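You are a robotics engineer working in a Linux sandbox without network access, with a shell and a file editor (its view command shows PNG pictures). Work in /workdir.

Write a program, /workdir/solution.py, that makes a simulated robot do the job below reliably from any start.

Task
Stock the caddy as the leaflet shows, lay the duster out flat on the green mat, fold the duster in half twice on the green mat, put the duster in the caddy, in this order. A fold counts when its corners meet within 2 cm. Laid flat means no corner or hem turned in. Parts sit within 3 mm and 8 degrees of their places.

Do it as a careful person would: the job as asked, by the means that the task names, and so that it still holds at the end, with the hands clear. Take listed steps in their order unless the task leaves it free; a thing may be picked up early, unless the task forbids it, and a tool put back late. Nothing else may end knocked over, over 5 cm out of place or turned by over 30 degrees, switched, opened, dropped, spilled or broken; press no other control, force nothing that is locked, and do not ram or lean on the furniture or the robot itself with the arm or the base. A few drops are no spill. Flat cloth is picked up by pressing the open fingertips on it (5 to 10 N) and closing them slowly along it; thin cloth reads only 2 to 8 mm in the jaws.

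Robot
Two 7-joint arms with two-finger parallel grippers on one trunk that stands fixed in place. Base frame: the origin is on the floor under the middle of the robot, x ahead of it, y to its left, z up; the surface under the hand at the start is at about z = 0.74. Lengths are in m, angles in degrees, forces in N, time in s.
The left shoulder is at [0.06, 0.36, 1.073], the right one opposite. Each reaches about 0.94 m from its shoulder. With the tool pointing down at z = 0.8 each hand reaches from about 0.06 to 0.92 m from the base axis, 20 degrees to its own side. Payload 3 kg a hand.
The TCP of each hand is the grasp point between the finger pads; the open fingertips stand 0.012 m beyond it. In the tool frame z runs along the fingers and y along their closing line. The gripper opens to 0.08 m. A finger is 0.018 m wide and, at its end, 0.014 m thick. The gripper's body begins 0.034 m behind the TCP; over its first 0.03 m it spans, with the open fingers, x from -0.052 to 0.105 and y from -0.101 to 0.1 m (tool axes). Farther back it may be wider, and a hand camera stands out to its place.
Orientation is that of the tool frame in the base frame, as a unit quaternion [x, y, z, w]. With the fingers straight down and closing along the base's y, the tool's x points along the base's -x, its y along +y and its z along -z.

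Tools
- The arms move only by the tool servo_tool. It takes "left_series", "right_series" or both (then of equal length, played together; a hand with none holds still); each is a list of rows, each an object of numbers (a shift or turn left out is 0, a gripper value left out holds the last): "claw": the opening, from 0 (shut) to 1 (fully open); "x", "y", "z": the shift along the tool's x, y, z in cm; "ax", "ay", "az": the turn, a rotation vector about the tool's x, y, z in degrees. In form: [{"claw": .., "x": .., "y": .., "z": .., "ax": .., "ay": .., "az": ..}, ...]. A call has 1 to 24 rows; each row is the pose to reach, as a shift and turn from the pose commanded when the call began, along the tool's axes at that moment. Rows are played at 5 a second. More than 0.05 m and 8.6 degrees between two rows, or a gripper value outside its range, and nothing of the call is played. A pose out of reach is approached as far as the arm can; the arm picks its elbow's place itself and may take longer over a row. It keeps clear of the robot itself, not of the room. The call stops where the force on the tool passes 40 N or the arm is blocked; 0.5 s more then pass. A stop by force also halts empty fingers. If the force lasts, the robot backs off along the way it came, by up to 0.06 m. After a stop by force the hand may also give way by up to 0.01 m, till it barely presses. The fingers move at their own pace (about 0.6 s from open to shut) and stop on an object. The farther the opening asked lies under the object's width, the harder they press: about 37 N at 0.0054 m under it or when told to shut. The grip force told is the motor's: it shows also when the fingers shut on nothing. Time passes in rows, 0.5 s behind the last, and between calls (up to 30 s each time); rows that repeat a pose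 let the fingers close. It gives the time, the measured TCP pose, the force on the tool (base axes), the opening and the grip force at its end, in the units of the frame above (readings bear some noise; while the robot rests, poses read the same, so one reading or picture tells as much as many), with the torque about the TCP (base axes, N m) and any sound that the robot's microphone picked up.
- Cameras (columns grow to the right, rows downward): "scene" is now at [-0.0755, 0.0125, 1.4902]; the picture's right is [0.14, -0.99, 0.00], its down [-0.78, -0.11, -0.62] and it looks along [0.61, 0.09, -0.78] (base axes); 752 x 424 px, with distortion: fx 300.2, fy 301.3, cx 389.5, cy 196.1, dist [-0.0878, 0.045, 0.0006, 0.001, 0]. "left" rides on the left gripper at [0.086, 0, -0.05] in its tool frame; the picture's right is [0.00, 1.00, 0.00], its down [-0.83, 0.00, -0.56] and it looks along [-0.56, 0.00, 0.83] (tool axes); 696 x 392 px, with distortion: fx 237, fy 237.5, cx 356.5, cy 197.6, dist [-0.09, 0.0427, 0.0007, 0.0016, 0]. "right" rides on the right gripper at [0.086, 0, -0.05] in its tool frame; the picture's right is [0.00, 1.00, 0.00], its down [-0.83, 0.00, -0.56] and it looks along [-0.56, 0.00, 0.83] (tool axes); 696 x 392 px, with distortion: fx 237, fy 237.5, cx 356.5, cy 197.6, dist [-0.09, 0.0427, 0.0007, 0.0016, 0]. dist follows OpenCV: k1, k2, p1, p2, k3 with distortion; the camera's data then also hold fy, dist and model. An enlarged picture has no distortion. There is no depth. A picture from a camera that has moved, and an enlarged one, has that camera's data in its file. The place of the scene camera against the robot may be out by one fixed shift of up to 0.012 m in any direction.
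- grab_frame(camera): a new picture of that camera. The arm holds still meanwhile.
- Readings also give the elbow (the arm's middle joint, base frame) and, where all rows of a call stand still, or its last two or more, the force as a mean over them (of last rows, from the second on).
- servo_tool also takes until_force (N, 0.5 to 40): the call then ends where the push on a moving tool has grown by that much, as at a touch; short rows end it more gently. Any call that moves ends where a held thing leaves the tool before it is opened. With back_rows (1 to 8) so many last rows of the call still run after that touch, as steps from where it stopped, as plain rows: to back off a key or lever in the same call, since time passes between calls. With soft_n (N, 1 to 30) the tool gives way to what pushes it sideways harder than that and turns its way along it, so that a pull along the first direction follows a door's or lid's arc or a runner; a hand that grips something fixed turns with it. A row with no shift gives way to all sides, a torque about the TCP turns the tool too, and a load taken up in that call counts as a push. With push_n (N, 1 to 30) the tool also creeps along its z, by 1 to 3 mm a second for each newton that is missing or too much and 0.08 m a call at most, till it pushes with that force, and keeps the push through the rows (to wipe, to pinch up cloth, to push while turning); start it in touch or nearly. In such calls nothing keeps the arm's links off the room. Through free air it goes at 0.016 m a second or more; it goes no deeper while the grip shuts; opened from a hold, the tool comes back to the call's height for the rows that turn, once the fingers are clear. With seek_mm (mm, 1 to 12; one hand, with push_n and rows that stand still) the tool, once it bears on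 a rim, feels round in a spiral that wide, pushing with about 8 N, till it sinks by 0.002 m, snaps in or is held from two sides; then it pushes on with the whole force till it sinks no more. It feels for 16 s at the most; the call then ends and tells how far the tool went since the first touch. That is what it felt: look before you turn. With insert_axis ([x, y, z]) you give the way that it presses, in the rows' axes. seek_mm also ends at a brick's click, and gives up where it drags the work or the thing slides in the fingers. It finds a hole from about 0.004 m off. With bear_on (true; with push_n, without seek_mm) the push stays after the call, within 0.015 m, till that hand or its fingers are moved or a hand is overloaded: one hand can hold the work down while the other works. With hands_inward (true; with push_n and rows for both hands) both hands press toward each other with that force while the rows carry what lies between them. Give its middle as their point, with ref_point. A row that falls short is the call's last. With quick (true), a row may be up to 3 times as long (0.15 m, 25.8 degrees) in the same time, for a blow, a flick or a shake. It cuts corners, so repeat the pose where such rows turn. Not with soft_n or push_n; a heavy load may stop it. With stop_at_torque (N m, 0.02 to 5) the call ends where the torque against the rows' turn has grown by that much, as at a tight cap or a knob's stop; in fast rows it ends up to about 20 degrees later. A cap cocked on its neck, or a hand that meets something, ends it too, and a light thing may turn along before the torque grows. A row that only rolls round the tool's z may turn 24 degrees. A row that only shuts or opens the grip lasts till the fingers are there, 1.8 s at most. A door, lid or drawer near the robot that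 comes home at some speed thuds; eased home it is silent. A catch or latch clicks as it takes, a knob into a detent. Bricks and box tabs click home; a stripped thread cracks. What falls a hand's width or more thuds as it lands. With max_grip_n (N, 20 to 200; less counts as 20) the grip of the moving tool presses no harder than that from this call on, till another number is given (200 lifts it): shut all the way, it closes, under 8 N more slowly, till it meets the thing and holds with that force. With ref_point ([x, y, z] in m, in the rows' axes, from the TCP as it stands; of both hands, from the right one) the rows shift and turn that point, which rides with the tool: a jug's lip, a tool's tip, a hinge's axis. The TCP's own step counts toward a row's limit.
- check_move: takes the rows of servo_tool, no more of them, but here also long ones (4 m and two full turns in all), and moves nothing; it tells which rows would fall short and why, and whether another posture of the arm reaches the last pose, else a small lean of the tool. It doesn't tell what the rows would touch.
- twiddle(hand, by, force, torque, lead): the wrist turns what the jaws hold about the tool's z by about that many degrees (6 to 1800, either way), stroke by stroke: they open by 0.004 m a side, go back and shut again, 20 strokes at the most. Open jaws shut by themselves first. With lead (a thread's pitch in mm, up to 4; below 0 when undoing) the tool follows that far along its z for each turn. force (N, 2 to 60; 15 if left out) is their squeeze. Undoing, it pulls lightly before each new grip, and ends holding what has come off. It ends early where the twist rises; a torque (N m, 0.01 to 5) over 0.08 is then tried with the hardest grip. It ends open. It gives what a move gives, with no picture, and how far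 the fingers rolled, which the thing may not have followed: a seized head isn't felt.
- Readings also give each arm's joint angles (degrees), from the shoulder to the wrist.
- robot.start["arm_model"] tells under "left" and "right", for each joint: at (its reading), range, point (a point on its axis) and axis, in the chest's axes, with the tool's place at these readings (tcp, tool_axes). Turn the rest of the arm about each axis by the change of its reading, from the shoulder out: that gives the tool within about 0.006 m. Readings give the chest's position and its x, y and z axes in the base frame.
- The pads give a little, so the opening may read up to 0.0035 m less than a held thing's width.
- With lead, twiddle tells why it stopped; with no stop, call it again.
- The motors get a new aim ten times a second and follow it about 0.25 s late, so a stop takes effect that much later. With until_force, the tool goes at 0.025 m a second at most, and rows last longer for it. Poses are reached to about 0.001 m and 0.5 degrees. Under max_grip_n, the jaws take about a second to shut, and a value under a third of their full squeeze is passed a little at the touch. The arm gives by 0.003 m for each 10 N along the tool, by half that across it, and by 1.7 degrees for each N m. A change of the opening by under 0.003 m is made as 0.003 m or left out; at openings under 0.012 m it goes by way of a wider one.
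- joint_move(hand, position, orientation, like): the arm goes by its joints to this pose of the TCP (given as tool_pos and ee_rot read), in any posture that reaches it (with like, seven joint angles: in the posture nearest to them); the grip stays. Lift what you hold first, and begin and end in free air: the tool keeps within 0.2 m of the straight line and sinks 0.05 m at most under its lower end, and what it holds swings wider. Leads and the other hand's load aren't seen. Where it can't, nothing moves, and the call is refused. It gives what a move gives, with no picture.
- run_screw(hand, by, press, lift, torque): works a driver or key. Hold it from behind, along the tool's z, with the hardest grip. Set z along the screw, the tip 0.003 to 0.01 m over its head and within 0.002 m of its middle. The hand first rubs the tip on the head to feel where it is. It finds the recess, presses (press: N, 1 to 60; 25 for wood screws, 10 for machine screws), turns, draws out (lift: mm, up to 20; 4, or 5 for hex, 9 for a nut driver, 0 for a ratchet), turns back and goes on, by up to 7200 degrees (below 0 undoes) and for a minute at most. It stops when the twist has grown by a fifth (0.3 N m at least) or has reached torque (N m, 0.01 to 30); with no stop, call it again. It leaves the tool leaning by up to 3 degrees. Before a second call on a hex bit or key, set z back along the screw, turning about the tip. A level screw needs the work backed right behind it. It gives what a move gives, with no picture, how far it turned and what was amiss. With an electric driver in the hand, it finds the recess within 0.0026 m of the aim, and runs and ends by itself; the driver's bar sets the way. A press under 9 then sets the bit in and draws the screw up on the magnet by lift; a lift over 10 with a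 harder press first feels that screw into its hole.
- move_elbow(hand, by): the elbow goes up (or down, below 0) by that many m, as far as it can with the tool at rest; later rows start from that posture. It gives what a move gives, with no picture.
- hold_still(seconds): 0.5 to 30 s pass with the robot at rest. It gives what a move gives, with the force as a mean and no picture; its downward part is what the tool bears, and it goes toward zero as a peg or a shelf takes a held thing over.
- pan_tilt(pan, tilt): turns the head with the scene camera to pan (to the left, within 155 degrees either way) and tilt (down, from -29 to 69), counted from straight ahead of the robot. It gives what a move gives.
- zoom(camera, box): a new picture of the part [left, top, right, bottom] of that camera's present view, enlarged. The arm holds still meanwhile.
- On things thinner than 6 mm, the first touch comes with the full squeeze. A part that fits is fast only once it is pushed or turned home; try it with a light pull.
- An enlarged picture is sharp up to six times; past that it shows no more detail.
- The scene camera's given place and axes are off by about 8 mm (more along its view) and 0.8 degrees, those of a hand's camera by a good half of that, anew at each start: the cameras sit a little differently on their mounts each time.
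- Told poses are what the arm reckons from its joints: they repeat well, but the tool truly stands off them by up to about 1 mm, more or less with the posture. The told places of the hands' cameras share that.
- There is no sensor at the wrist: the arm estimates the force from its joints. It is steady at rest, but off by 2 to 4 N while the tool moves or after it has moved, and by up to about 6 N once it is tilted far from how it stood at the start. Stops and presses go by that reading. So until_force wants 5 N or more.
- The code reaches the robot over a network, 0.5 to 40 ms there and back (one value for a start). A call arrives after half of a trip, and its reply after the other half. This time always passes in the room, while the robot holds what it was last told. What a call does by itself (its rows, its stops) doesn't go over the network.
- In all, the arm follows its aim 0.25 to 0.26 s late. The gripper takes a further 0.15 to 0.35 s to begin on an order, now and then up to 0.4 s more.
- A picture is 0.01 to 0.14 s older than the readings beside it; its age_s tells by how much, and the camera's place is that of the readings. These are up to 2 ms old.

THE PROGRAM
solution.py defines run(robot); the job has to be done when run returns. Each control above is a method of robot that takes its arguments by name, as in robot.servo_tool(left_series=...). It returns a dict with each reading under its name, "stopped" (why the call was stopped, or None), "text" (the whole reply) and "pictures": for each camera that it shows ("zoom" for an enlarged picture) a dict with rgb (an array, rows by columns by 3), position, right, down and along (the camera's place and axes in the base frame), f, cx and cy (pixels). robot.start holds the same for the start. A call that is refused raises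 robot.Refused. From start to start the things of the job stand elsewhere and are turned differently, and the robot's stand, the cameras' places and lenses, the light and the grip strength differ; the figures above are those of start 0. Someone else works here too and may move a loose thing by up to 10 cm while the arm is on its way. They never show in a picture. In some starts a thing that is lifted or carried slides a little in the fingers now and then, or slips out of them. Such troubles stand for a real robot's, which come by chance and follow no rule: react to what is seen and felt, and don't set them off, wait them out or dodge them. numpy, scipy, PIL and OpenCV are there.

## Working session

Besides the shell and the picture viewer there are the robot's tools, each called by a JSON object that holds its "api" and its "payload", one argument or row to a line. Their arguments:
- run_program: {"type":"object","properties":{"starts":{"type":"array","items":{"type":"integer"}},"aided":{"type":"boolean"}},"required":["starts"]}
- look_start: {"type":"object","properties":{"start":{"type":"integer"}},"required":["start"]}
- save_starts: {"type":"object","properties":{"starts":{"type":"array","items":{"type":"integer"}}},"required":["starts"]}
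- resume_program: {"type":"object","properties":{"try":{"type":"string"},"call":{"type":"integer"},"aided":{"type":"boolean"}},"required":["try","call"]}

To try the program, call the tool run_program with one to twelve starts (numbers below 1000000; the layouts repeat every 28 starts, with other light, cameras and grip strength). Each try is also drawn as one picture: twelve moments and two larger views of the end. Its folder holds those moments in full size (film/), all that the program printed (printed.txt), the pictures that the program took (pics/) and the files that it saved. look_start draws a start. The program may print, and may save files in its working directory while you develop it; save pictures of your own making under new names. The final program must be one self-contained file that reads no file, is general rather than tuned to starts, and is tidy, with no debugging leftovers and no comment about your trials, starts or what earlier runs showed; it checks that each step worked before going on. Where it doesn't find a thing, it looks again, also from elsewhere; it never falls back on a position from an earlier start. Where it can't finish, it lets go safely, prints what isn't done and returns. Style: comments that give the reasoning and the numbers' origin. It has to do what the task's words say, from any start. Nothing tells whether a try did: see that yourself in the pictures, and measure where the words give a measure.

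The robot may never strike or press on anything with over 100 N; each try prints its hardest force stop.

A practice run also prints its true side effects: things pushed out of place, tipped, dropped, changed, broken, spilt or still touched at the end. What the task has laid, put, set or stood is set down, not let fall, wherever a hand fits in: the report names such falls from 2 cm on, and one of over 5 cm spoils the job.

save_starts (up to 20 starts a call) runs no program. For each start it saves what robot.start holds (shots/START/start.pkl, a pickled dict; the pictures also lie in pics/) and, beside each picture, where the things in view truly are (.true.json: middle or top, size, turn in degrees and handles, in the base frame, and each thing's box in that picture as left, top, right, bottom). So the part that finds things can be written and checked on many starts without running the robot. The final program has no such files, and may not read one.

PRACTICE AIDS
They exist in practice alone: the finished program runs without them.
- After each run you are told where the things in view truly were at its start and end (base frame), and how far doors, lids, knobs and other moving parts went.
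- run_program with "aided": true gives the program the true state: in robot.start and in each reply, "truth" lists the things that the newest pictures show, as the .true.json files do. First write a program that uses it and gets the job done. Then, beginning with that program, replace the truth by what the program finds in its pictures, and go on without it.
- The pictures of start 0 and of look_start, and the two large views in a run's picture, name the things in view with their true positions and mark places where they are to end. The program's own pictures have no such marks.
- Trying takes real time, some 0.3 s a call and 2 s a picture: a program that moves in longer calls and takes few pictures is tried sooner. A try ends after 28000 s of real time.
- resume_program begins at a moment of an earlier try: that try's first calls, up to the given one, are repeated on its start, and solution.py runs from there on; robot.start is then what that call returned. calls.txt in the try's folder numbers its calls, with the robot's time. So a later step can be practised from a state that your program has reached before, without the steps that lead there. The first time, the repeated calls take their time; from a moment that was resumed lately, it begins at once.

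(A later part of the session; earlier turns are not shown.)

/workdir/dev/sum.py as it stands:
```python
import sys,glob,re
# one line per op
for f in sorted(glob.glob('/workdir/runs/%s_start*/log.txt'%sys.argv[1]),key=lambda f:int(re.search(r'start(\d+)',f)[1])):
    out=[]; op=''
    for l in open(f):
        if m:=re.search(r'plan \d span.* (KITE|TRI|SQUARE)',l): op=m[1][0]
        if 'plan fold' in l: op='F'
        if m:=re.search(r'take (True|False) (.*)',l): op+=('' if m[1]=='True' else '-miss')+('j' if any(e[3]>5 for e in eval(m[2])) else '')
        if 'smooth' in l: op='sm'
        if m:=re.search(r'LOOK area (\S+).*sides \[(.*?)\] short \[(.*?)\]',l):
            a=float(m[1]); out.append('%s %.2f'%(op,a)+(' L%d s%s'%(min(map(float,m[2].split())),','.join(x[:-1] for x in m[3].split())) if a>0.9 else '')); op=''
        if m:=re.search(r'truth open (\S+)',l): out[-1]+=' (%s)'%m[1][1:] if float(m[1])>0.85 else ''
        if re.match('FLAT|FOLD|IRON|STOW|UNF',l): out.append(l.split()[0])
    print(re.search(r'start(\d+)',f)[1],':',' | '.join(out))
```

View /workdir/view/m.png

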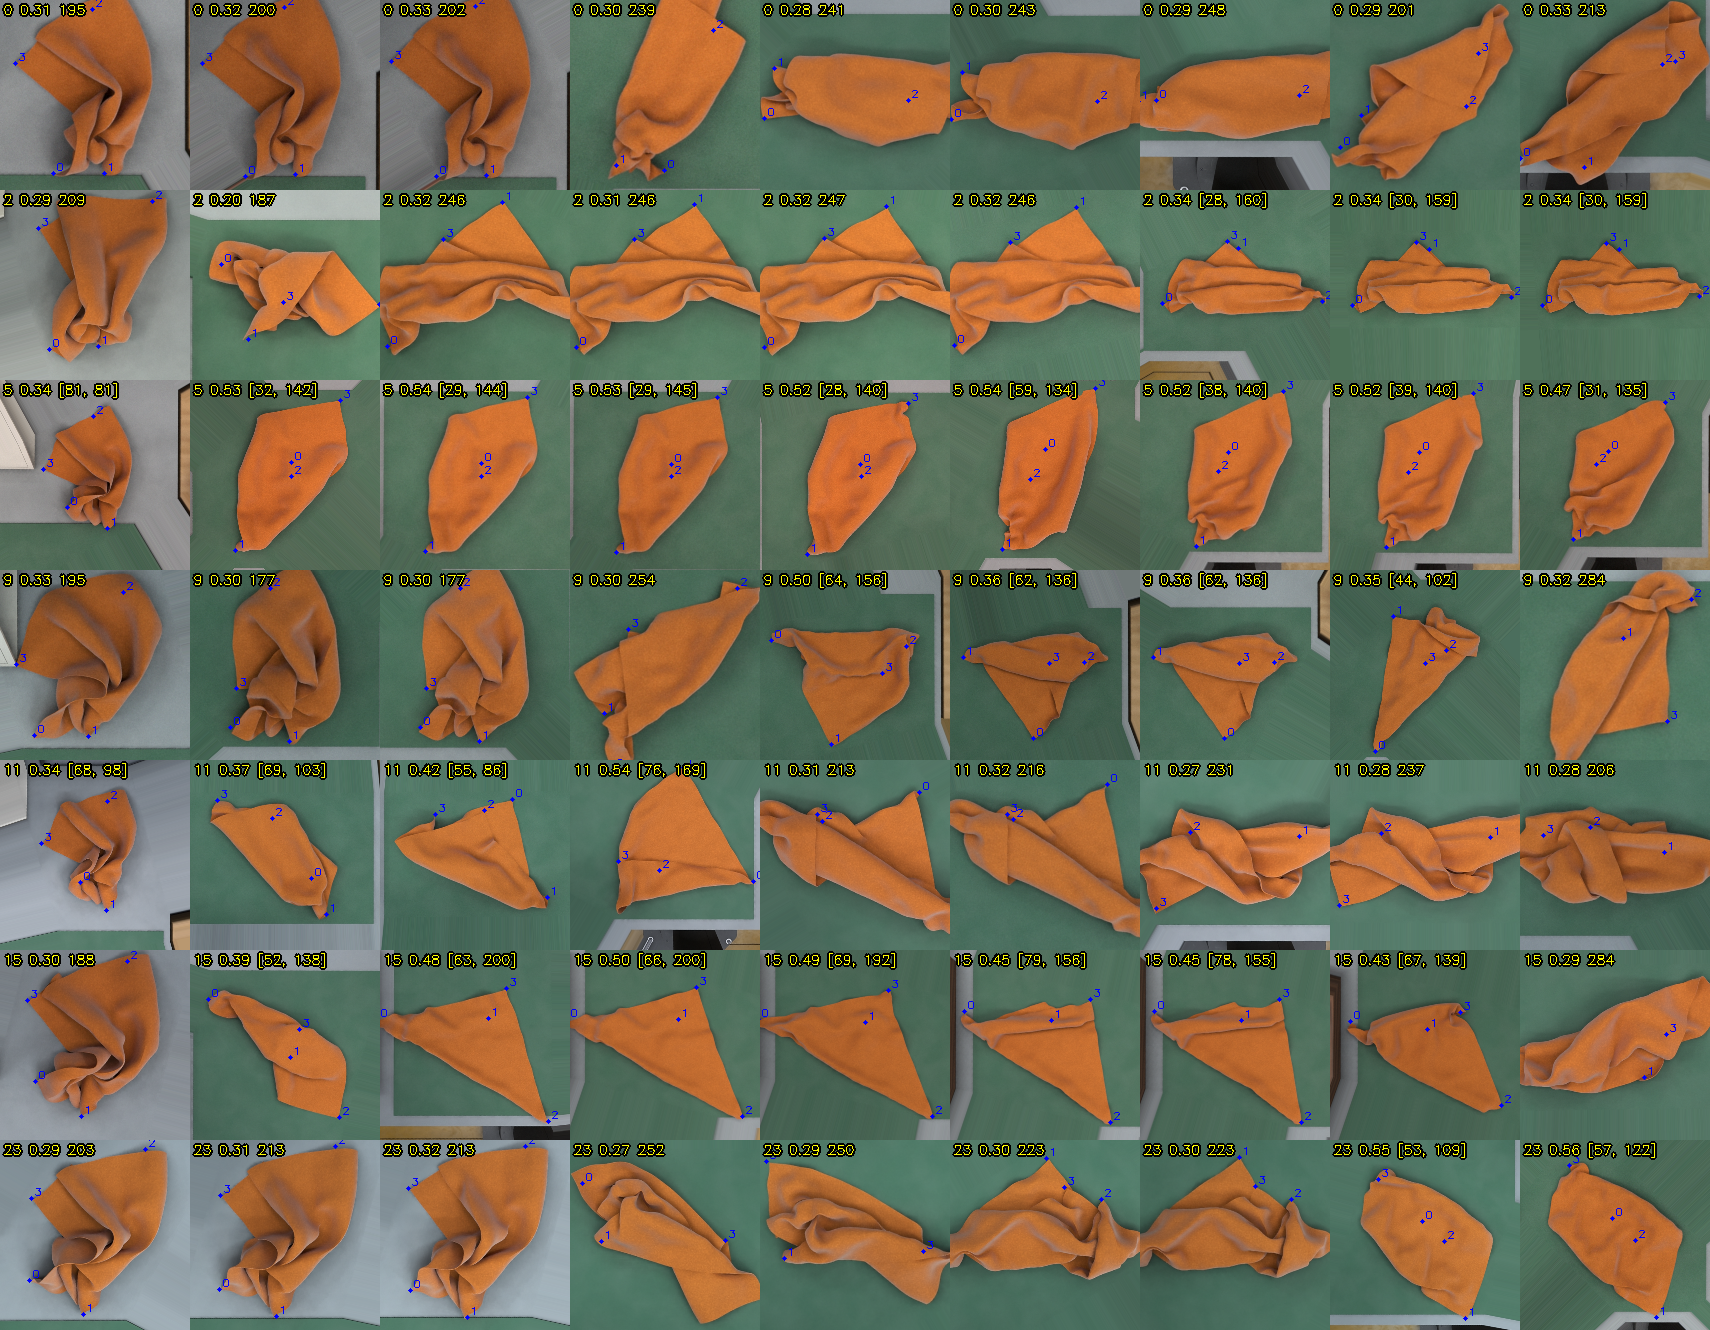

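```bash
cd /workdir && diff src_bak_055/65_duster.py src/65_duster.py | cut -c1-240; ls runs | sed 's/_start.*//' | uniq -c | awk '$1>5' | tr '\n' ' '
```

```text
10,12c10,12
< HOLD = 0.026      # how much of a hem is taken between the pads
< INSET = 0.024     # from the end of a hem to the middle of the fingers
< TIP_HOLD = 0.023  # how much of a tip is taken; from the side, a little less
---
> HOLD = 0.025      # how much of a hem is taken between the pads
> INSET = 0.032     # from the end of a hem to the middle of the fingers
> TIP_HOLD = 0.03   # from a tip to the middle of the fingers
17,19c17,19
< STROKE = 0.037    # takes the back finger over what was between the pads
< HEM_SPAN = SIDE - math.sqrt(2) * TIP_HOLD
< DIAGONAL_SPAN = math.sqrt(2) * HEM_SPAN
---
> RAISED = 0.03     # a hem that is let go this high isn't creased by the fingertips, and falls out flat
> LEAN = 0.018      # by how much it then falls forward
> DIAGONAL_SPAN = math.sqrt(2) * SIDE - 2 * TIP_HOLD
22,23c22,24
< # it hangs, how far apart the hands are, its outline, and the pairs of grips (place, inward) that may
< # follow. Places count from between the hands, along the way of laying and across it.
---
> # it hangs, how far apart the hands are at the most, its outline, and the pairs of grips that may
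> # follow, each with its closing line and the places it goes to. Places count from between the hands,
> # along the way of laying and across it.
25,26c26,27
< KITE = Outcome(0.33, 0.0, [(0.03, -0.02), (0.03, 0.02), (-0.2, 0.08), (-0.33, 0), (-0.2, -0.08)],
<                [[((0, 0), (-1, 0)), ((-DIAGONAL_SPAN, 0), (1, 0))]])
---
> KITE = Outcome(0.32, 0.0, [(0.03, -0.02), (0.03, 0.02), (-0.2, 0.08), (-0.32, 0), (-0.2, -0.08)],
>                [[(90, [(0, 0)]), (90, [(-DIAGONAL_SPAN, 0)])]])
28,30c29,31
<                    [[((0, side * DIAGONAL_SPAN / 2), (0, -side)), ((-DIAGONAL_SPAN / 2, 0), (1, 0))] for side in (-1, 1)])
< SQUARE = Outcome(SIDE - HOLD, HEM_SPAN, [(x, y) for x in (HOLD, HOLD - SIDE) for y in (-SIDE / 2, SIDE / 2)],
<                  [[((2 * HOLD - SIDE, side * HEM_SPAN / 2), (1, 0)) for side in (-1, 1)]])
---
>                    [[(0, [(0, side * DIAGONAL_SPAN / 2)]), (90, [(-0.155, 0)])] for side in (-1, 1)])
> SQUARE = Outcome(SIDE - HOLD, SIDE - math.sqrt(2) * TIP_HOLD, [(x, y) for x in (HOLD, HOLD - SIDE) for y in (-SIDE / 2, SIDE / 2)],
>                  [[(0, [(x, side * (SIDE / 2 - INSET)) for x in (0.015, 1.5 * HOLD - SIDE)]) for side in (-1, 1)]])
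38,43c39,48
< def tip_grips(tip, extra):
<     """Ways of taking a tip, the best first: from the front, from half the side, and across it."""
<     point = tip.point + (TIP_HOLD + extra) * tip.inward
<     ways = [(TIP_HOLD + extra - 0.003 * bool(off), way(heading(tip.inward) + off)) for off in (0, -45, 45)]
<     grips = [hem_grip(point - hold * inward, inward, hold) for hold, inward in ways]
<     return grips + [Grip(point, leftward(tip.inward), 0.036)]
---
> def tip_grips(tip, depth):
>     """Ways of taking a tip, the best first. Creases last, so the fingers raise a ridge that runs out
>     to the tip: one that ran across it would turn the corner in for good."""
>     return [Grip(tip.point + (depth + abs(off) / 4000) * tip.inward, way(heading(tip.inward) + 90 + off), 0.036) for off in (0, -25, 25, -50, 50, 90)]
> 
> 
> def hem_stroke(onward):
>     """After a hem has been let go from on high, the back finger pushes it over, if it hasn't fallen, and
>     then skims over it: where the jaws had doubled it, its edge stands up."""
>     return [at(ahead * onward, -down) for ahead, down in ((0.026, 0), (0.032, RAISED), (0.044, RAISED), (0.051, RAISED), (0.058, RAISED))]
62,63c67,68
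<     They come down a little less steeply than the cloth is paid out, which drags its far end by some
<     0.05 and so pulls it straight."""
---
>     At first they come down less steeply than the cloth is paid out, which drags its far end by some
>     0.04 and so pulls it straight. Then they go more steeply, so that it is slack when they let go."""
65,67c70,71
<     top, low = max(hang + 0.045, 0.31), SKIM if outcome is SQUARE else SKIM + LAYER
<     return [(hang + 0.05, top, widest), (hang + 0.05, hang + 0.03, span), (hang + 0.01, hang, span), (0.045, low + 0.018, span),
<             (0.02, low, span), (0, low, span)]
---
>     return [(hang + 0.04, max(hang + 0.045, 0.31), widest), (hang + 0.04, hang + 0.03, span), (hang + 0.01, hang, span), (0.064, 0.135, span),
>             (0.035, 0.07, span), (LEAN, SKIM + RAISED, span)]
132c136
<                     sequels += [[stations(hem_grip(end + (point - HOLD * np.array(inward)) @ axes, inward @ axes)) for point, inward in pair] for pair in outcome.sequels]
---
>                     sequels += [[[(*(end + point @ axes), SKIM, direction + closing + 90) for point in points] for closing, points in pair] for pair in outcome.sequels]
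142,150c146,148
<         # On the way up the hands turn, so that the cloth leaves them without a twist: their closing
<         # line comes to lie along a diagonal, but across a hem.
<         if outcome is KITE:
<             across, twists = heading(grips[0].inward) + 90, [0]
<         elif outcome is TRIANGLE:
<             across, twists = heading(chord), [wrap(heading(chord) - heading(grip.inward), 180) for grip in grips]
<         else:
<             inward = leftward(chord) * np.sign(leftward(chord) @ (grips[0].inward + grips[1].inward))
<             across, twists = heading(chord), [wrap(heading(inward) - heading(grip.inward), 180) for grip in grips]
---
>         # On the way up two hands turn till their pads lie in line, so that the cloth leaves them without a twist.
>         across = heading(grips[0].inward if outcome is KITE else chord)
>         twists = [0 if outcome is KITE else wrap(across + 90 - heading(grip.inward), 180) for grip in grips]
155c153,155
<             if abs(turn) < 135:
---
>             # A hem is turned over, so that what was doubled in the jaws comes to lie on top; one tip leads.
>             flipped = way(direction - turn) @ (self.shape.middle - middle) > 0
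>             if abs(turn) < 135 and (flipped or not grips[0].slide):
161c161
<                 penalties.append(penalty + 0.005 * abs(turn))
---
>                 penalties.append(penalty + 0.005 * abs(turn) + (0 if outcome is TRIANGLE else 1.5 * (flipped == (outcome is KITE))))
162a163,164
>         if not options:
>             return np.inf, None, None
198c200
<                 rig.travel(hand, goal, posture, opening=grip.opening)
---
>                 rig.travel(hand, goal, posture, opening=grip.opening, alone=len(grips) == 1)
213,216c215,217
<     def let_go(self, hands, stroke=np.zeros(3), opening=0.03):
<         """Open, stroke the hem down flat with the back finger as far as there is room, and rise.
<         Two hands draw apart meanwhile, so that they run out over the corners."""
<         rig, ends = self.rig, {}
---
>     def let_go(self, hands, stroke=(), opening=0.04):
>         """Open, make the stroke (a list of shifts) as far as there is room for it, and rise."""
>         rig = self.rig
218,225c219,224
<         middle = np.mean([rig.pose(hand)[0] for hand in hands], 0)
<         for hand in hands:
<             p, R = rig.pose(hand)
<             poses = [(p + share * (stroke + (0.02 * unit(p - middle) if len(hands) == 2 else 0)), R) for share in np.linspace(1, 0, 6)]
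<             costs = rig.weigh(hand, [[pose] for pose in poses], opening, ["tray"], rig.joints(hand))[0]
<             ends[hand] = poses[np.argmax(costs <= max(self.LIMIT, costs[-1]))]
<         rig.glide({hand: [(p, R), (p + 0.03 * UP, R)] for hand, (p, R) in ends.items()}, 0.06, ease=1)
<         rig.glide({hand: [(at(p, max(p[2] + 0.04, HOVER)), R)] for hand, (p, R) in ends.items()}, 0.15)
---
>         paths = {hand: [(p + shift, R) for shift in (np.zeros(3), *stroke)] for hand in hands for p, R in [rig.pose(hand)]}
>         costs = np.max([rig.weigh(hand, [[pose] for pose in path], opening, ["tray"], rig.joints(hand))[0] for hand, path in paths.items()], 0)
>         count = np.cumprod(costs <= max(self.LIMIT, costs[0])).sum()
>         paths = {hand: path[:count] + [(path[count - 1][0] + 0.03 * UP, path[0][1])] for hand, path in paths.items()}
>         rig.glide(paths, 0.06, ease=1)
>         rig.glide({hand: [(at(path[-1][0], max(path[-1][0][2] + 0.01, HOVER)), path[0][1])] for hand, path in paths.items()}, 0.15)
251c250
<         best = np.argmin(costs + 0.5 * np.arange(len(costs)) + 100 * (costs > self.LIMIT))
---
>         best = np.argmin(costs + 3 * np.linspace(0, 1, len(costs)) ** 0.5 + 100 * (costs > self.LIMIT))
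274c273
<         self.let_go([hand for hand, _, _ in hands], at(way(place[0]), 0) * (0 if outcome is TRIANGLE else STROKE))
---
>         self.let_go([hand for hand, _, _ in hands], hem_stroke(way(place[0]))[:None if choices[best][0].slide else 1])
281c280
<         return [hem_grip(shape.nearest(shape.corners[i] + sign * INSET * along), leftward(along), hold) for i, sign in ((k, 1), (k - 3, -1))]
---
>         return [hem_grip(shape.nearest(shape.corners[i] + sign * TUNE["inset"] * along), leftward(along), hold) for i, sign in ((k, 1), (k - 3, -1))]
290c289
<         return any(self.lay([self.hem_grips(k, hold)], SQUARE, SIDE - 2 * INSET + 0.008) for k in np.argsort(doubts))
---
>         return any(self.lay([self.hem_grips(k, hold)], SQUARE, SIDE - 2 * TUNE["inset"] + 0.006) for k in np.argsort(doubts))
323,324c322,323
<             ways = sorted(itertools.product(range(4), repeat=len(chosen)), key=sum)
<             grips = [tip_grips(tip, extra) for tip in chosen]
---
>             ways = sorted(itertools.product(range(6), repeat=len(chosen)), key=sum)
>             grips = [tip_grips(tip, (TUNE["tipS"] if outcome is SQUARE else TUNE["tipK"]) + extra) for tip in chosen]
366c365
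<             self.let_go([hand for hand, _, _ in hands], stroke)
---
>             self.let_go([hand for hand, _, _ in hands], stroke, 0.04 if len(hands) == 2 else 0.03)
380,383c379,382
<             grips, middle = self.hem_grips(k, TUNE["hold1"]), shape.middles[k - 2] - (TUNE["hold1"] - TUNE["over1"]) * onward
<             half = length(grips[1].point - grips[0].point) / 2
<             penalty = 3 * abs(onward[1]) + 20 * (onward[1] > 0.7) + (0 if self.held is None else TUNE["far"] * (2 - 8 * length(shape.middles[k] - self.held.mean(0))))
<             choices.append(([(grip, middle + sign * half * along) for grip, sign in zip(grips, (-1, 1))], at(TUNE["stroke1"] * onward, TUNE["up1"]), penalty))
---
>             grips, middle = self.hem_grips(k, TUNE["hold1"]), shape.middles[k - 2] - (TUNE["hold1"] + LEAN - TUNE["over1"]) * onward
>             half = length(grips[1].point - grips[0].point) / 2 + 0.0015
>             penalty = 3 * abs(onward[1]) + 20 * (onward[1] > 0.7) + (0 if self.held is None else TUNE["same"] * length(shape.middles[k] - self.held.mean(0)))
>             choices.append(([(grip, middle + sign * half * along) for grip, sign in zip(grips, (-1, 1))], hem_stroke(onward), penalty))
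385c384,385
<         return self.fold(choices, [(0.06, 0.035), (0.3, 0.075), (0.5, 0.085), (0.7, 0.07), (0.94, SKIM + LAYER + 0.013), (1, SKIM + LAYER)])
---
>         low = SKIM + LAYER + RAISED
>         return self.fold(choices, [(0.06, 0.035), (0.3, 0.075), (0.5, 0.085), (0.75, 0.075), (0.95, low + 0.01), (1, low)])
396c396
<             stroke = at(TUNE["stroke2"] * onward + TUNE["aside2"] * self.folds[0], TUNE["up2"])
---
>             stroke = [share * at(TUNE["stroke2"] * onward + TUNE["aside2"] * self.folds[0], TUNE["up2"]) for share in (0.5, 0.75, 1)]
445c445
< TUNE = dict(moves=12, hold1=0.038, stroke1=0.05, deep=0.0, open=0.03, over1=0.0, up1=0.0, far=1, hold2=0.034, bias2=0.0, tilt2=1.5, over2=0.005, stroke2=0.045, up2=0.003, top2=0.04, aim2=0.004, aside2=0.012, iron=0.0225,
---
> TUNE = dict(moves=12, hold1=0.024, inset=0.035, tipS=0.026, tipK=0.035, same=30, deep=0.0, open=0.03, over1=0.0, up1=0.0, far=1, hold2=0.034, bias2=0.0, tilt2=1.5, over2=0.005, stroke2=0.045, up2=0.003, top2=0.04, aim2=0.004, aside2=0.012
      6 021       8 027       6 028       6 029       6 031       6 032      12 035      12 047      12 056 
```

```bash
cd /workdir && for r in 031 032 035 047; do echo "== $r"; python3 dev/sum.py $r | cut -c1-330; done; grep -h "pinch\b\|pinch " runs/056_start{0,2,5,15}/log.txt | head -50
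```

```text
== 031
0 :  0.33 | K 0.53 | K 0.48 | K 0.36 | K 0.33 | K 0.40 | K 0.38 | K 0.41 | K 0.35 | K 0.38
1 :  0.32 | K 0.38 | K 0.42 |  0.50 | j 0.39 | K 0.45 |  0.95 L235 s12,6,10,5 (.91) | K 0.31 |  0.58 | K 0.31
2 :  0.29 | K 0.36 | -missj 0.22 | -missj 0.19 | K 0.33 | K-missj 0.33 | K-missj 0.33 | K-missj 0.33 | K-missj 0.33 | K-missj 0.33
8 :  0.29 | K 0.39 | K 0.69 | K 0.33 | K 0.31 | K 0.38 | K 0.47 | S 1.01 L221 s16,23,5,7 (.95) | S 1.02 L239 s7,15,2,13 (.97) | S 0.99 L231 s6,11,9,23 (.96)
14 :  0.38 | K 0.28 | K-missj 0.28 | K 0.45 | K 0.30 | Kj 0.35 | K 0.52 | K 0.38 | K 0.26 | K 0.42
19 :  0.31 | K 0.47 | -missj 0.46 | -missj 0.47 |  0.49 | K 0.39 | K 0.41 |  0.81 | Sj 0.40 | K 0.42
== 032
0 :  0.33 | K-missj 0.33 | K-missj 0.33 | K-missj 0.32 | K 0.71 | T 0.57 | S-missj 0.57 | S 0.95 L230 s4,12,7,21 (.91) | S 0.99 L241 s11,7,5,4 (.95) | FLAT | F 0.51 | FOLD1 | F 0.35 | FOLD2
2 :  0.29 | K 0.40 | Tj 0.46 | S 0.86 | S 0.87 | S 1.01 L240 s12,11,15,2 (.96) | Sj 0.99 L231 s12,11,22,2 (.94) | S 0.98 L241 s3,13,1,16 (.93) | S-missj 0.97 L232 s3,20,1,16 (.92) | Sj 1.03 L245 s12,4,11,4 (.98)
8 :  0.29 | K 0.48 | T 0.39 | S-missj 0.37 | S 0.85 | S 0.79 | S 0.81 | S 0.85 | S 0.86 | S 1.01 L240 s2,25,2,13 (.97)
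14 :  0.38 | K 0.37 | Tj 0.53 | S 0.98 L229 s10,7,10,14 (.93) | FLAT | F 0.52 | FOLD1 | Fj 0.28 | FOLD2
19 :  0.31 | K 0.60 | T 0.49 | S 0.47 | S 0.50 | S 0.96 L225 s24,6,11,11 (.91) | Sj 0.97 L235 s12,8,7,8 (.92) | S-missj 0.97 L236 s11,7,7,5 (.92) | S-missj 0.97 L236 s12,7,7,4 (.92) | S 0.99 L237 s14,8,6,8 (.93)
23 :  0.30 | K 0.61 | S-missj 0.61 | Sj 0.71 | S-missj 0.72 | Sj 0.74 | Sj 0.88 | S-missj 0.88 | Sj 0.96 L235 s15,6,13,2 (.91) | S-missj 0.96 L235 s15,6,13,2 (.91)
== 035
1 :  0.32 | Kj 0.46 | T 0.40 | S 0.96 L222 s11,25,9,4 (.92) | S-missj 0.93 L219 s13,23,6,4 (.88) | Sj 0.38 | S-missj 0.37 | S 0.49 | Sj 0.97 L227 s12,9,7,15 (.92) | S 1.01 L247 s10,4,8,5 (.97) | S 0.99 L240 s13,3,10,6 (.95) | Sj 0.96 L239 s16,1,16,4 (.92) | S 0.94 L213 s2,9,11,36 (.89) | S 0.99 L233 s17,1,16,9 (.94)
3 :  0.33 | K 0.52 | T 0.49 | S 0.91 L227 s6,4,31,15 (.88) | S 0.98 L241 s8,8,5,1 (.93) | S 1.03 L247 s4,2,4,11 (.98) | S 1.01 L236 s7,4,12,9 (.95) | S 1.02 L245 s1,5,5,12 (.98) | S 1.00 L243 s6,4,14,8 (.96) | S 1.01 L242 s4,3,6,14 (.96) | S 1.01 L237 s4,3,15,12 (.95) | S-missj 0.97 L228 s11,6,17,17 (.92) | S 0.99 L240 s1,5,9,13
5 :  0.35 | K 0.58 | T 0.56 | S-missj 0.56 | S 1.01 L241 s6,6,12,11 (.96) | S 1.03 L247 s3,7,4,7 (.99) | S 0.96 L229 s8,5,5,15 (.91) | S 1.00 L246 s4,5,7,6 (.96) | S 1.00 L241 s4,5,5,6 (.96) | S 1.02 L248 s4,4,6,7 (.98) | S 1.02 L241 s3,5,7,8 (.98) | S 1.00 L239 s6,5,4,9 (.96) | S 1.03 L240 s14,3,2,3 (.98) | S 1.00 L231 s5,13,2,
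6 :  0.33 | K 0.34 | S 0.39 | S 0.96 L229 s5,9,7,21 (.92) | S-missj 0.94 L229 s10,18,9,16 (.9) | S 1.01 L238 s3,3,11,9 (.96) | S 1.03 L238 s6,3,10,12 (.97) | S 1.03 L242 s5,3,8,11 (.97) | S 1.03 L242 s5,4,8,13 (.98) | S 1.04 L246 s2,6,4,9 (.99) | S 0.98 L240 s17,1,4,4 (.94) | S 1.01 L245 s7,5,8,6 (.96) | S 0.99 L239 s7,4,15,8 (.
7 :  0.34 | K 0.32 | S 0.51 | S 1.01 L243 s11,11,5,4 (.95) | S 1.03 L245 s3,8,5,5 (.98) | S 1.02 L244 s9,3,3,11 (.97) | Sj 1.01 L239 s7,7,9,12 (.96) | S 1.02 L247 s5,3,5,6 (.97) | S 1.01 L242 s6,9,7,6 (.96) | S 1.01 L238 s10,4,6,12 (.96) | S 0.97 L225 s1,4,11,29 (.93) | S 1.01 L241 s7,1,11,3 (.96) | S 1.01 L237 s11,5,8,14 (.96) 
9 :  0.34 | K 0.53 | T 0.51 | S 0.79 | S 0.99 L237 s11,7,2,11 (.94) | S 1.00 L240 s3,13,6,3 (.95) | S 1.00 L240 s13,12,3,4 (.95) | S 0.92 L227 s13,10,4,2 (.89) | Sj 1.02 L247 s5,10,3,5 (.98) | S-missj 0.97 L231 s8,17,6,5 (.92) | S-missj 0.91 L209 s6,27,13,3 (.87) | S 1.03 L242 s2,4,11,11 (.98) | Sj 1.01 L245 s10,1,4,7 (.96) | S 
10 :  0.35 | K 0.52 | T 0.54 | S-missj 0.53 | S 0.92 L221 s16,6,4,17 (.89) | S-missj 0.91 L206 s18,16,8,18 (.87) | Sj 1.02 L235 s4,18,6,9 (.96) | S 1.01 L236 s9,13,5,4 (.96) | S 1.03 L244 s8,5,9,7 (.97) | S 0.92 L228 s3,10,9,27 (.88) | S 1.01 L244 s9,6,7,5 (.96) | S 0.98 L238 s4,19,1,10 (.93) | S 1.01 L244 s12,3,4,2 (.96) | S 1.
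11 :  0.35 | K 0.54 | T 0.53 | S 0.57 | Sj 0.74 | S 1.03 L239 s13,7,7,5 (.99) | Sj 1.03 L239 s9,8,4,18 (.98) | S 1.04 L244 s11,5,8,3 (.0) | Sj 1.02 L240 s11,8,4,16 (.97) | Sj 1.00 L232 s19,5,16,7 (.95) | S 1.01 L237 s6,13,4,17 (.96) | S 1.03 L244 s11,3,10,4 (.99) | S 1.01 L244 s5,12,3,10 (.97) | Sj 0.99 L242 s1,15,6,15 (.94)
12 :  0.29 | K 0.42 | T 0.51 | Sj 0.81 | Sj 0.93 L208 s2,7,14,48 (.88) | S 1.03 L247 s6,2,2,10 (.98) | Sj 0.52 | T 0.44 | S 0.44 | T 0.48 | S 0.46 | T 0.46 | S 0.50 | S-missj 0.48
13 :  0.28 | K 0.45 | T-missj 0.45 | T 0.63 | S 0.99 L234 s8,16,6,14 (.92) | S 1.02 L236 s4,9,13,6 (.97) | Sj 0.98 L237 s13,8,3,4 (.92) | Sj 0.37 | S-missj 0.37 | S-missj 0.37 | S 0.30 | Sj 0.33 | S 0.27 | S 0.38
15 :  0.30 | K-missj 0.31 | K 0.41 | T 0.58 | S 0.99 L226 s6,3,10,24 (.94) | S-missj 0.99 L225 s7,3,10,25 (.94) | S 1.02 L222 s3,6,25,9 (.97) | S 1.02 L225 s5,2,7,24 (.97) | S 0.99 L234 s10,7,20,3 (.95) | S 1.01 L240 s13,6,4,6 (.97) | S 1.00 L243 s6,4,2,10 (.96) | S-missj 0.93 L217 s6,4,24,11 (.89) | Sj 0.98 L227 s2,4,9,25 (.93)
16 :  0.31 | K 0.44 | K 0.33 | S 0.57 | S 0.46 | S 0.67 | S 0.47 | S 0.32 | Sj 0.50 | S-missj 0.48 | S 0.99 L232 s12,8,26,8 (.94) | S 0.99 L238 s7,1,21,8 (.95) | S 1.02 L236 s8,1,22,7 (.96) | Sj 1.02 L243 s10,1,22,2 (.98)
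== 047
0 :  0.33 | K-missj 0.33 | K-missj 0.33 | K 0.58 | T 0.52 | S 0.96 L234 s8,4,12,14 (.91) | S 0.97 L239 s5,7,3,7 (.93) | Sj 0.93 L229 s9,3,3,1 (.89) | S 0.99 L244 s0,1,1,11 (.94) | sm 1.00 L242 s1,1,2,16 (.95) | Sj 0.93 L228 s5,3,1,1 (.89) | Sj 0.99 L241 s3,2,2,19 (.95) | Sj 0.46 | T 0.54 | UNFINISHED
1 :  0.32 | K 0.44 | Tj 0.55 | S 1.01 L235 s1,16,4,7 (.96) | S 0.99 L242 s18,2,10,6 (.95) | Sj 1.01 L242 s5,21,1,5 (.95) | S 1.00 L242 s17,0,11,1 (.96) | Sj 1.02 L245 s3,20,3,5 (.97) | S 1.00 L243 s12,1,10,5 (.95) | Sj 1.02 L243 s5,20,0,4 (.96) | S 1.01 L243 s12,0,12,5 (.96) | S 1.02 L244 s5,17,0,4 (.97) | S 1.00 L243 s10,1,11,5
2 :  0.29 | K 0.47 | T 0.55 | S 0.98 L236 s7,0,3,6 (.93) | Sj 1.01 L249 s1,6,4,2 (.96) | S 0.98 L243 s4,1,1,1 (.94) | S 0.99 L241 s0,4,3,2 (.94) | S 0.99 L242 s2,3,2,1 (.94) | S 0.99 L242 s1,4,2,0 (.94) | Sj 0.99 L242 s1,2,1,0 (.95) | Sj 0.99 L241 s0,4,3,1 (.94) | S 0.99 L242 s1,1,2,1 (.95) | Sj 0.98 L238 s0,1,3,2 (.94) | UNFINI
4 :  0.35 | K 0.38 | T 0.53 | S 0.93 L227 s2,4,18,16 (.88) | Sj 0.89 | S 1.00 L245 s15,0,3,6 (.96) | sm 1.01 L246 s16,0,3,7 (.96) | S 0.39 | S 0.39 | S 0.31 | Kj 0.45 | Sj 0.65 | S-missj 0.64 | S-missj 0.67 | UNFINISHED
5 :  0.34 | K 0.37 | T 0.43 | S 0.76 | S 0.97 L233 s3,3,9,4 (.92) | S 0.97 L239 s7,3,3,6 (.92) | S 0.98 L242 s3,1,9,0 (.94) | Sj 1.00 L246 s4,3,1,6 (.95) | Sj 1.00 L244 s3,3,13,2 (.95) | sm 1.01 L242 s3,1,6,2 (.96) | Sj 0.97 L231 s5,10,4,12 (.91) | Sj 1.00 L243 s4,1,13,4 (.96) | S 0.92 L216 s8,0,9,10 (.87) | S 0.99 L240 s10,4,1,
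7 :  0.34 | K 0.46 | S 0.34 | S 0.62 | K 0.55 | Tj 0.51 | S 1.02 L250 s2,2,11,4 (.96) | sm 1.02 L249 s2,1,6,3 (.96) | FLAT | F 0.51 | FOLD1 | F 0.27 | FOLD2 |  0.29 | IRON | j 0.29 | STOWED
9 :  0.34 | Kj 0.53 | T 0.53 | S 0.99 L241 s1,9,2,3 (.94) | S 1.01 L247 s5,1,2,1 (.96) | FLAT | F 0.50 | FOLD1 | F 0.27 | FOLD2 |  0.27 | IRON |  0.27 | STOWED
11 :  0.35 | K 0.62 | T-missj 0.62 | T 0.57 | Sj 1.01 L250 s2,15,2,13 (.96) | sm 1.02 L251 s1,10,2,10 (.97) | S 1.01 L248 s2,2,7,2 (.96) | FLAT | F 0.48 | FOLD1 | F 0.26 | FOLD2 |  0.27 | IRON |  0.27 | STOWED
14 :  0.38 | K 0.55 | T-missj 0.56 | T 0.54 | S 0.99 L243 s1,0,7,9 (.94) | S 1.02 L249 s8,1,5,3 (.96) | FLAT | Fj 0.50 | FOLD1 | F 0.25 | FOLD2 |  0.27 | IRON | j 0.28 | STOWED
15 :  0.30 | K 0.42 | S 0.99 L243 s12,5,19,13 (.93) | Sj 1.01 L250 s1,8,18,8 (.94) | sm 1.01 L250 s1,8,19,7 (.94) | Sj 1.02 L248 s5,2,13,5 (.97) | sm 1.02 L248 s5,2,13,6 (.97) | S 1.02 L251 s2,7,11,14 (.96) | sm 1.03 L252 s3,7,11,12 (.97) | Sj 1.02 L243 s5,3,10,2 (.97) | sm 1.02 L243 s5,3,6,2 (.97) | S 0.98 L237 s8,3,7,1 (.93) |
20 :  0.34 | K 0.54 | T 0.54 | S 1.02 L244 s2,5,0,7 (.97) | Sj 1.04 L254 s1,3,8,0 (.98) | S 1.04 L255 s2,3,1,7 (.98) | FLAT | F 0.52 | FOLD1 | F 0.27 | FOLD2 |  0.27 | IRON | j 0.28 | STOWED
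23 :  0.30 | K 0.53 | Tj 0.51 | S-missj 0.49 | S 0.95 L222 s7,2,7,4 (.91) | Sj 1.01 L248 s2,8,2,0 (.95) | S 1.02 L247 s5,0,8,3 (.96) | Sj 1.03 L252 s2,9,8,7 (.97) | S 1.05 L252 s2,0,6,2 (.98) | Sj 1.03 L253 s0,2,5,12 (.98) | sm 1.03 L252 s2,3,5,2 (.99) | FLAT | F 0.52 | FOLD1 | F 0.25 | FOLD2 |  0.25 | IRON |  0.28 | STOWED
        pinch right False w 0.0 z 14.8 F [-0.  1.  5.] open 36
        pinch right False w 0.0 z 14.8 F [-2.  2.  5.] open 36
        pinch right True w 3.4 z 15.7 F [0. 1. 8.] open 36
        pinch right True w 3.8 z 16.7 F [-3.  1.  6.] open 36
        pinch left True w 7.3 z 17.6 F [-3.  1. 11.] open 36
        pinch right False w 0.0 z 16.4 F [-3. -1.  6.] open 36
        pinch right True w 2.2 z 16.5 F [-2.  1.  6.] open 36
        pinch left True w 5.2 z 17.7 F [ 1. -1.  6.] open 36
        pinch left True w 2.1 z 15.5 F [-1. -2.  5.] open 36
        pinch right True w 2.7 z 16.6 F [-1.  1.  4.] open 36
        pinch left True w 2.0 z 15.4 F [-1. -0.  6.] open 36
        pinch right True w 8.1 z 17.5 F [-0.  0. 10.] open 36
        pinch right True w 2.1 z 15.4 F [-0.  1.  5.] open 36
        pinch left True w 2.5 z 15.8 F [-0. -2.  9.] open 36
        pinch right False w 0.0 z 15.5 F [-2. -0.  4.] open 36
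        pinch right False w 0.0 z 15.6 F [-1.  0.  4.] open 36
        pinch right True w 3.2 z 14.3 F [-3. -0.  1.] open 36
        pinch left False w 0.0 z 15.7 F [-1. -1.  6.] open 36
        pinch right True w 3.0 z 16.0 F [-2.  1.  9.] open 36
        pinch left True w 6.8 z 16.4 F [ 1. -1.  9.] open 36
        pinch right False w 0.0 z 16.6 F [-1.  1.  8.] open 36
        pinch right False w 0.0 z 16.7 F [-1. -1.  7.] open 36
        pinch left True w 2.4 z 19.6 F [ 1. -0. -1.] open 36
        pinch right False w 0.0 z 15.9 F [ 1. -0.  4.] open 36
        pinch right False w 0.0 z 15.8 F [-0.  1.  7.] open 36
        pinch left True w 1.2 z 16.0 F [-0.  1.  3.] open 36
        pinch right True w 6.0 z 16.1 F [-2. -0.  9.] open 36
        pinch left True w 4.8 z 16.3 F [3. 1. 8.] open 36
        pinch right True w 1.6 z 15.9 F [-1. -0.  5.] open 36
        pinch left True w 2.4 z 16.4 F [-0.  1.  4.] open 36
        pinch right False w 0.0 z 15.8 F [0. 1. 5.] open 36
        pinch right True w 1.6 z 15.7 F [1. 1. 7.] open 36
        pinch left True w 2.0 z 16.5 F [-1. -1.  2.] open 36
        pinch left True w 1.9 z 15.7 F [-0. -1.  7.] open 36
        pinch right True w 2.1 z 15.8 F [-1. -0.  4.] open 36
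        pinch left True w 2.1 z 15.8 F [ 0. -2.  5.] open 36
        pinch right False w 0.0 z 16.1 F [-1. -0.  4.] open 36
        pinch right True w 1.3 z 16.0 F [-0.  1.  4.] open 36
        pinch left True w 8.8 z 15.8 F [-1. -2.  7.] open 36
        pinch right True w 1.5 z 15.7 F [1. 2. 2.] open 36
        pinch left True w 2.9 z 15.5 F [-2.  0.  9.] open 36
        pinch right False w 0.0 z 16.4 F [-1.  1.  4.] open 36
        pinch right True w 1.9 z 16.1 F [2. 1. 4.] open 36
        pinch left True w 1.7 z 15.8 F [-1. -1.  5.] open 36
        pinch left True w 2.1 z 15.8 F [0. 0. 2.] open 36
```

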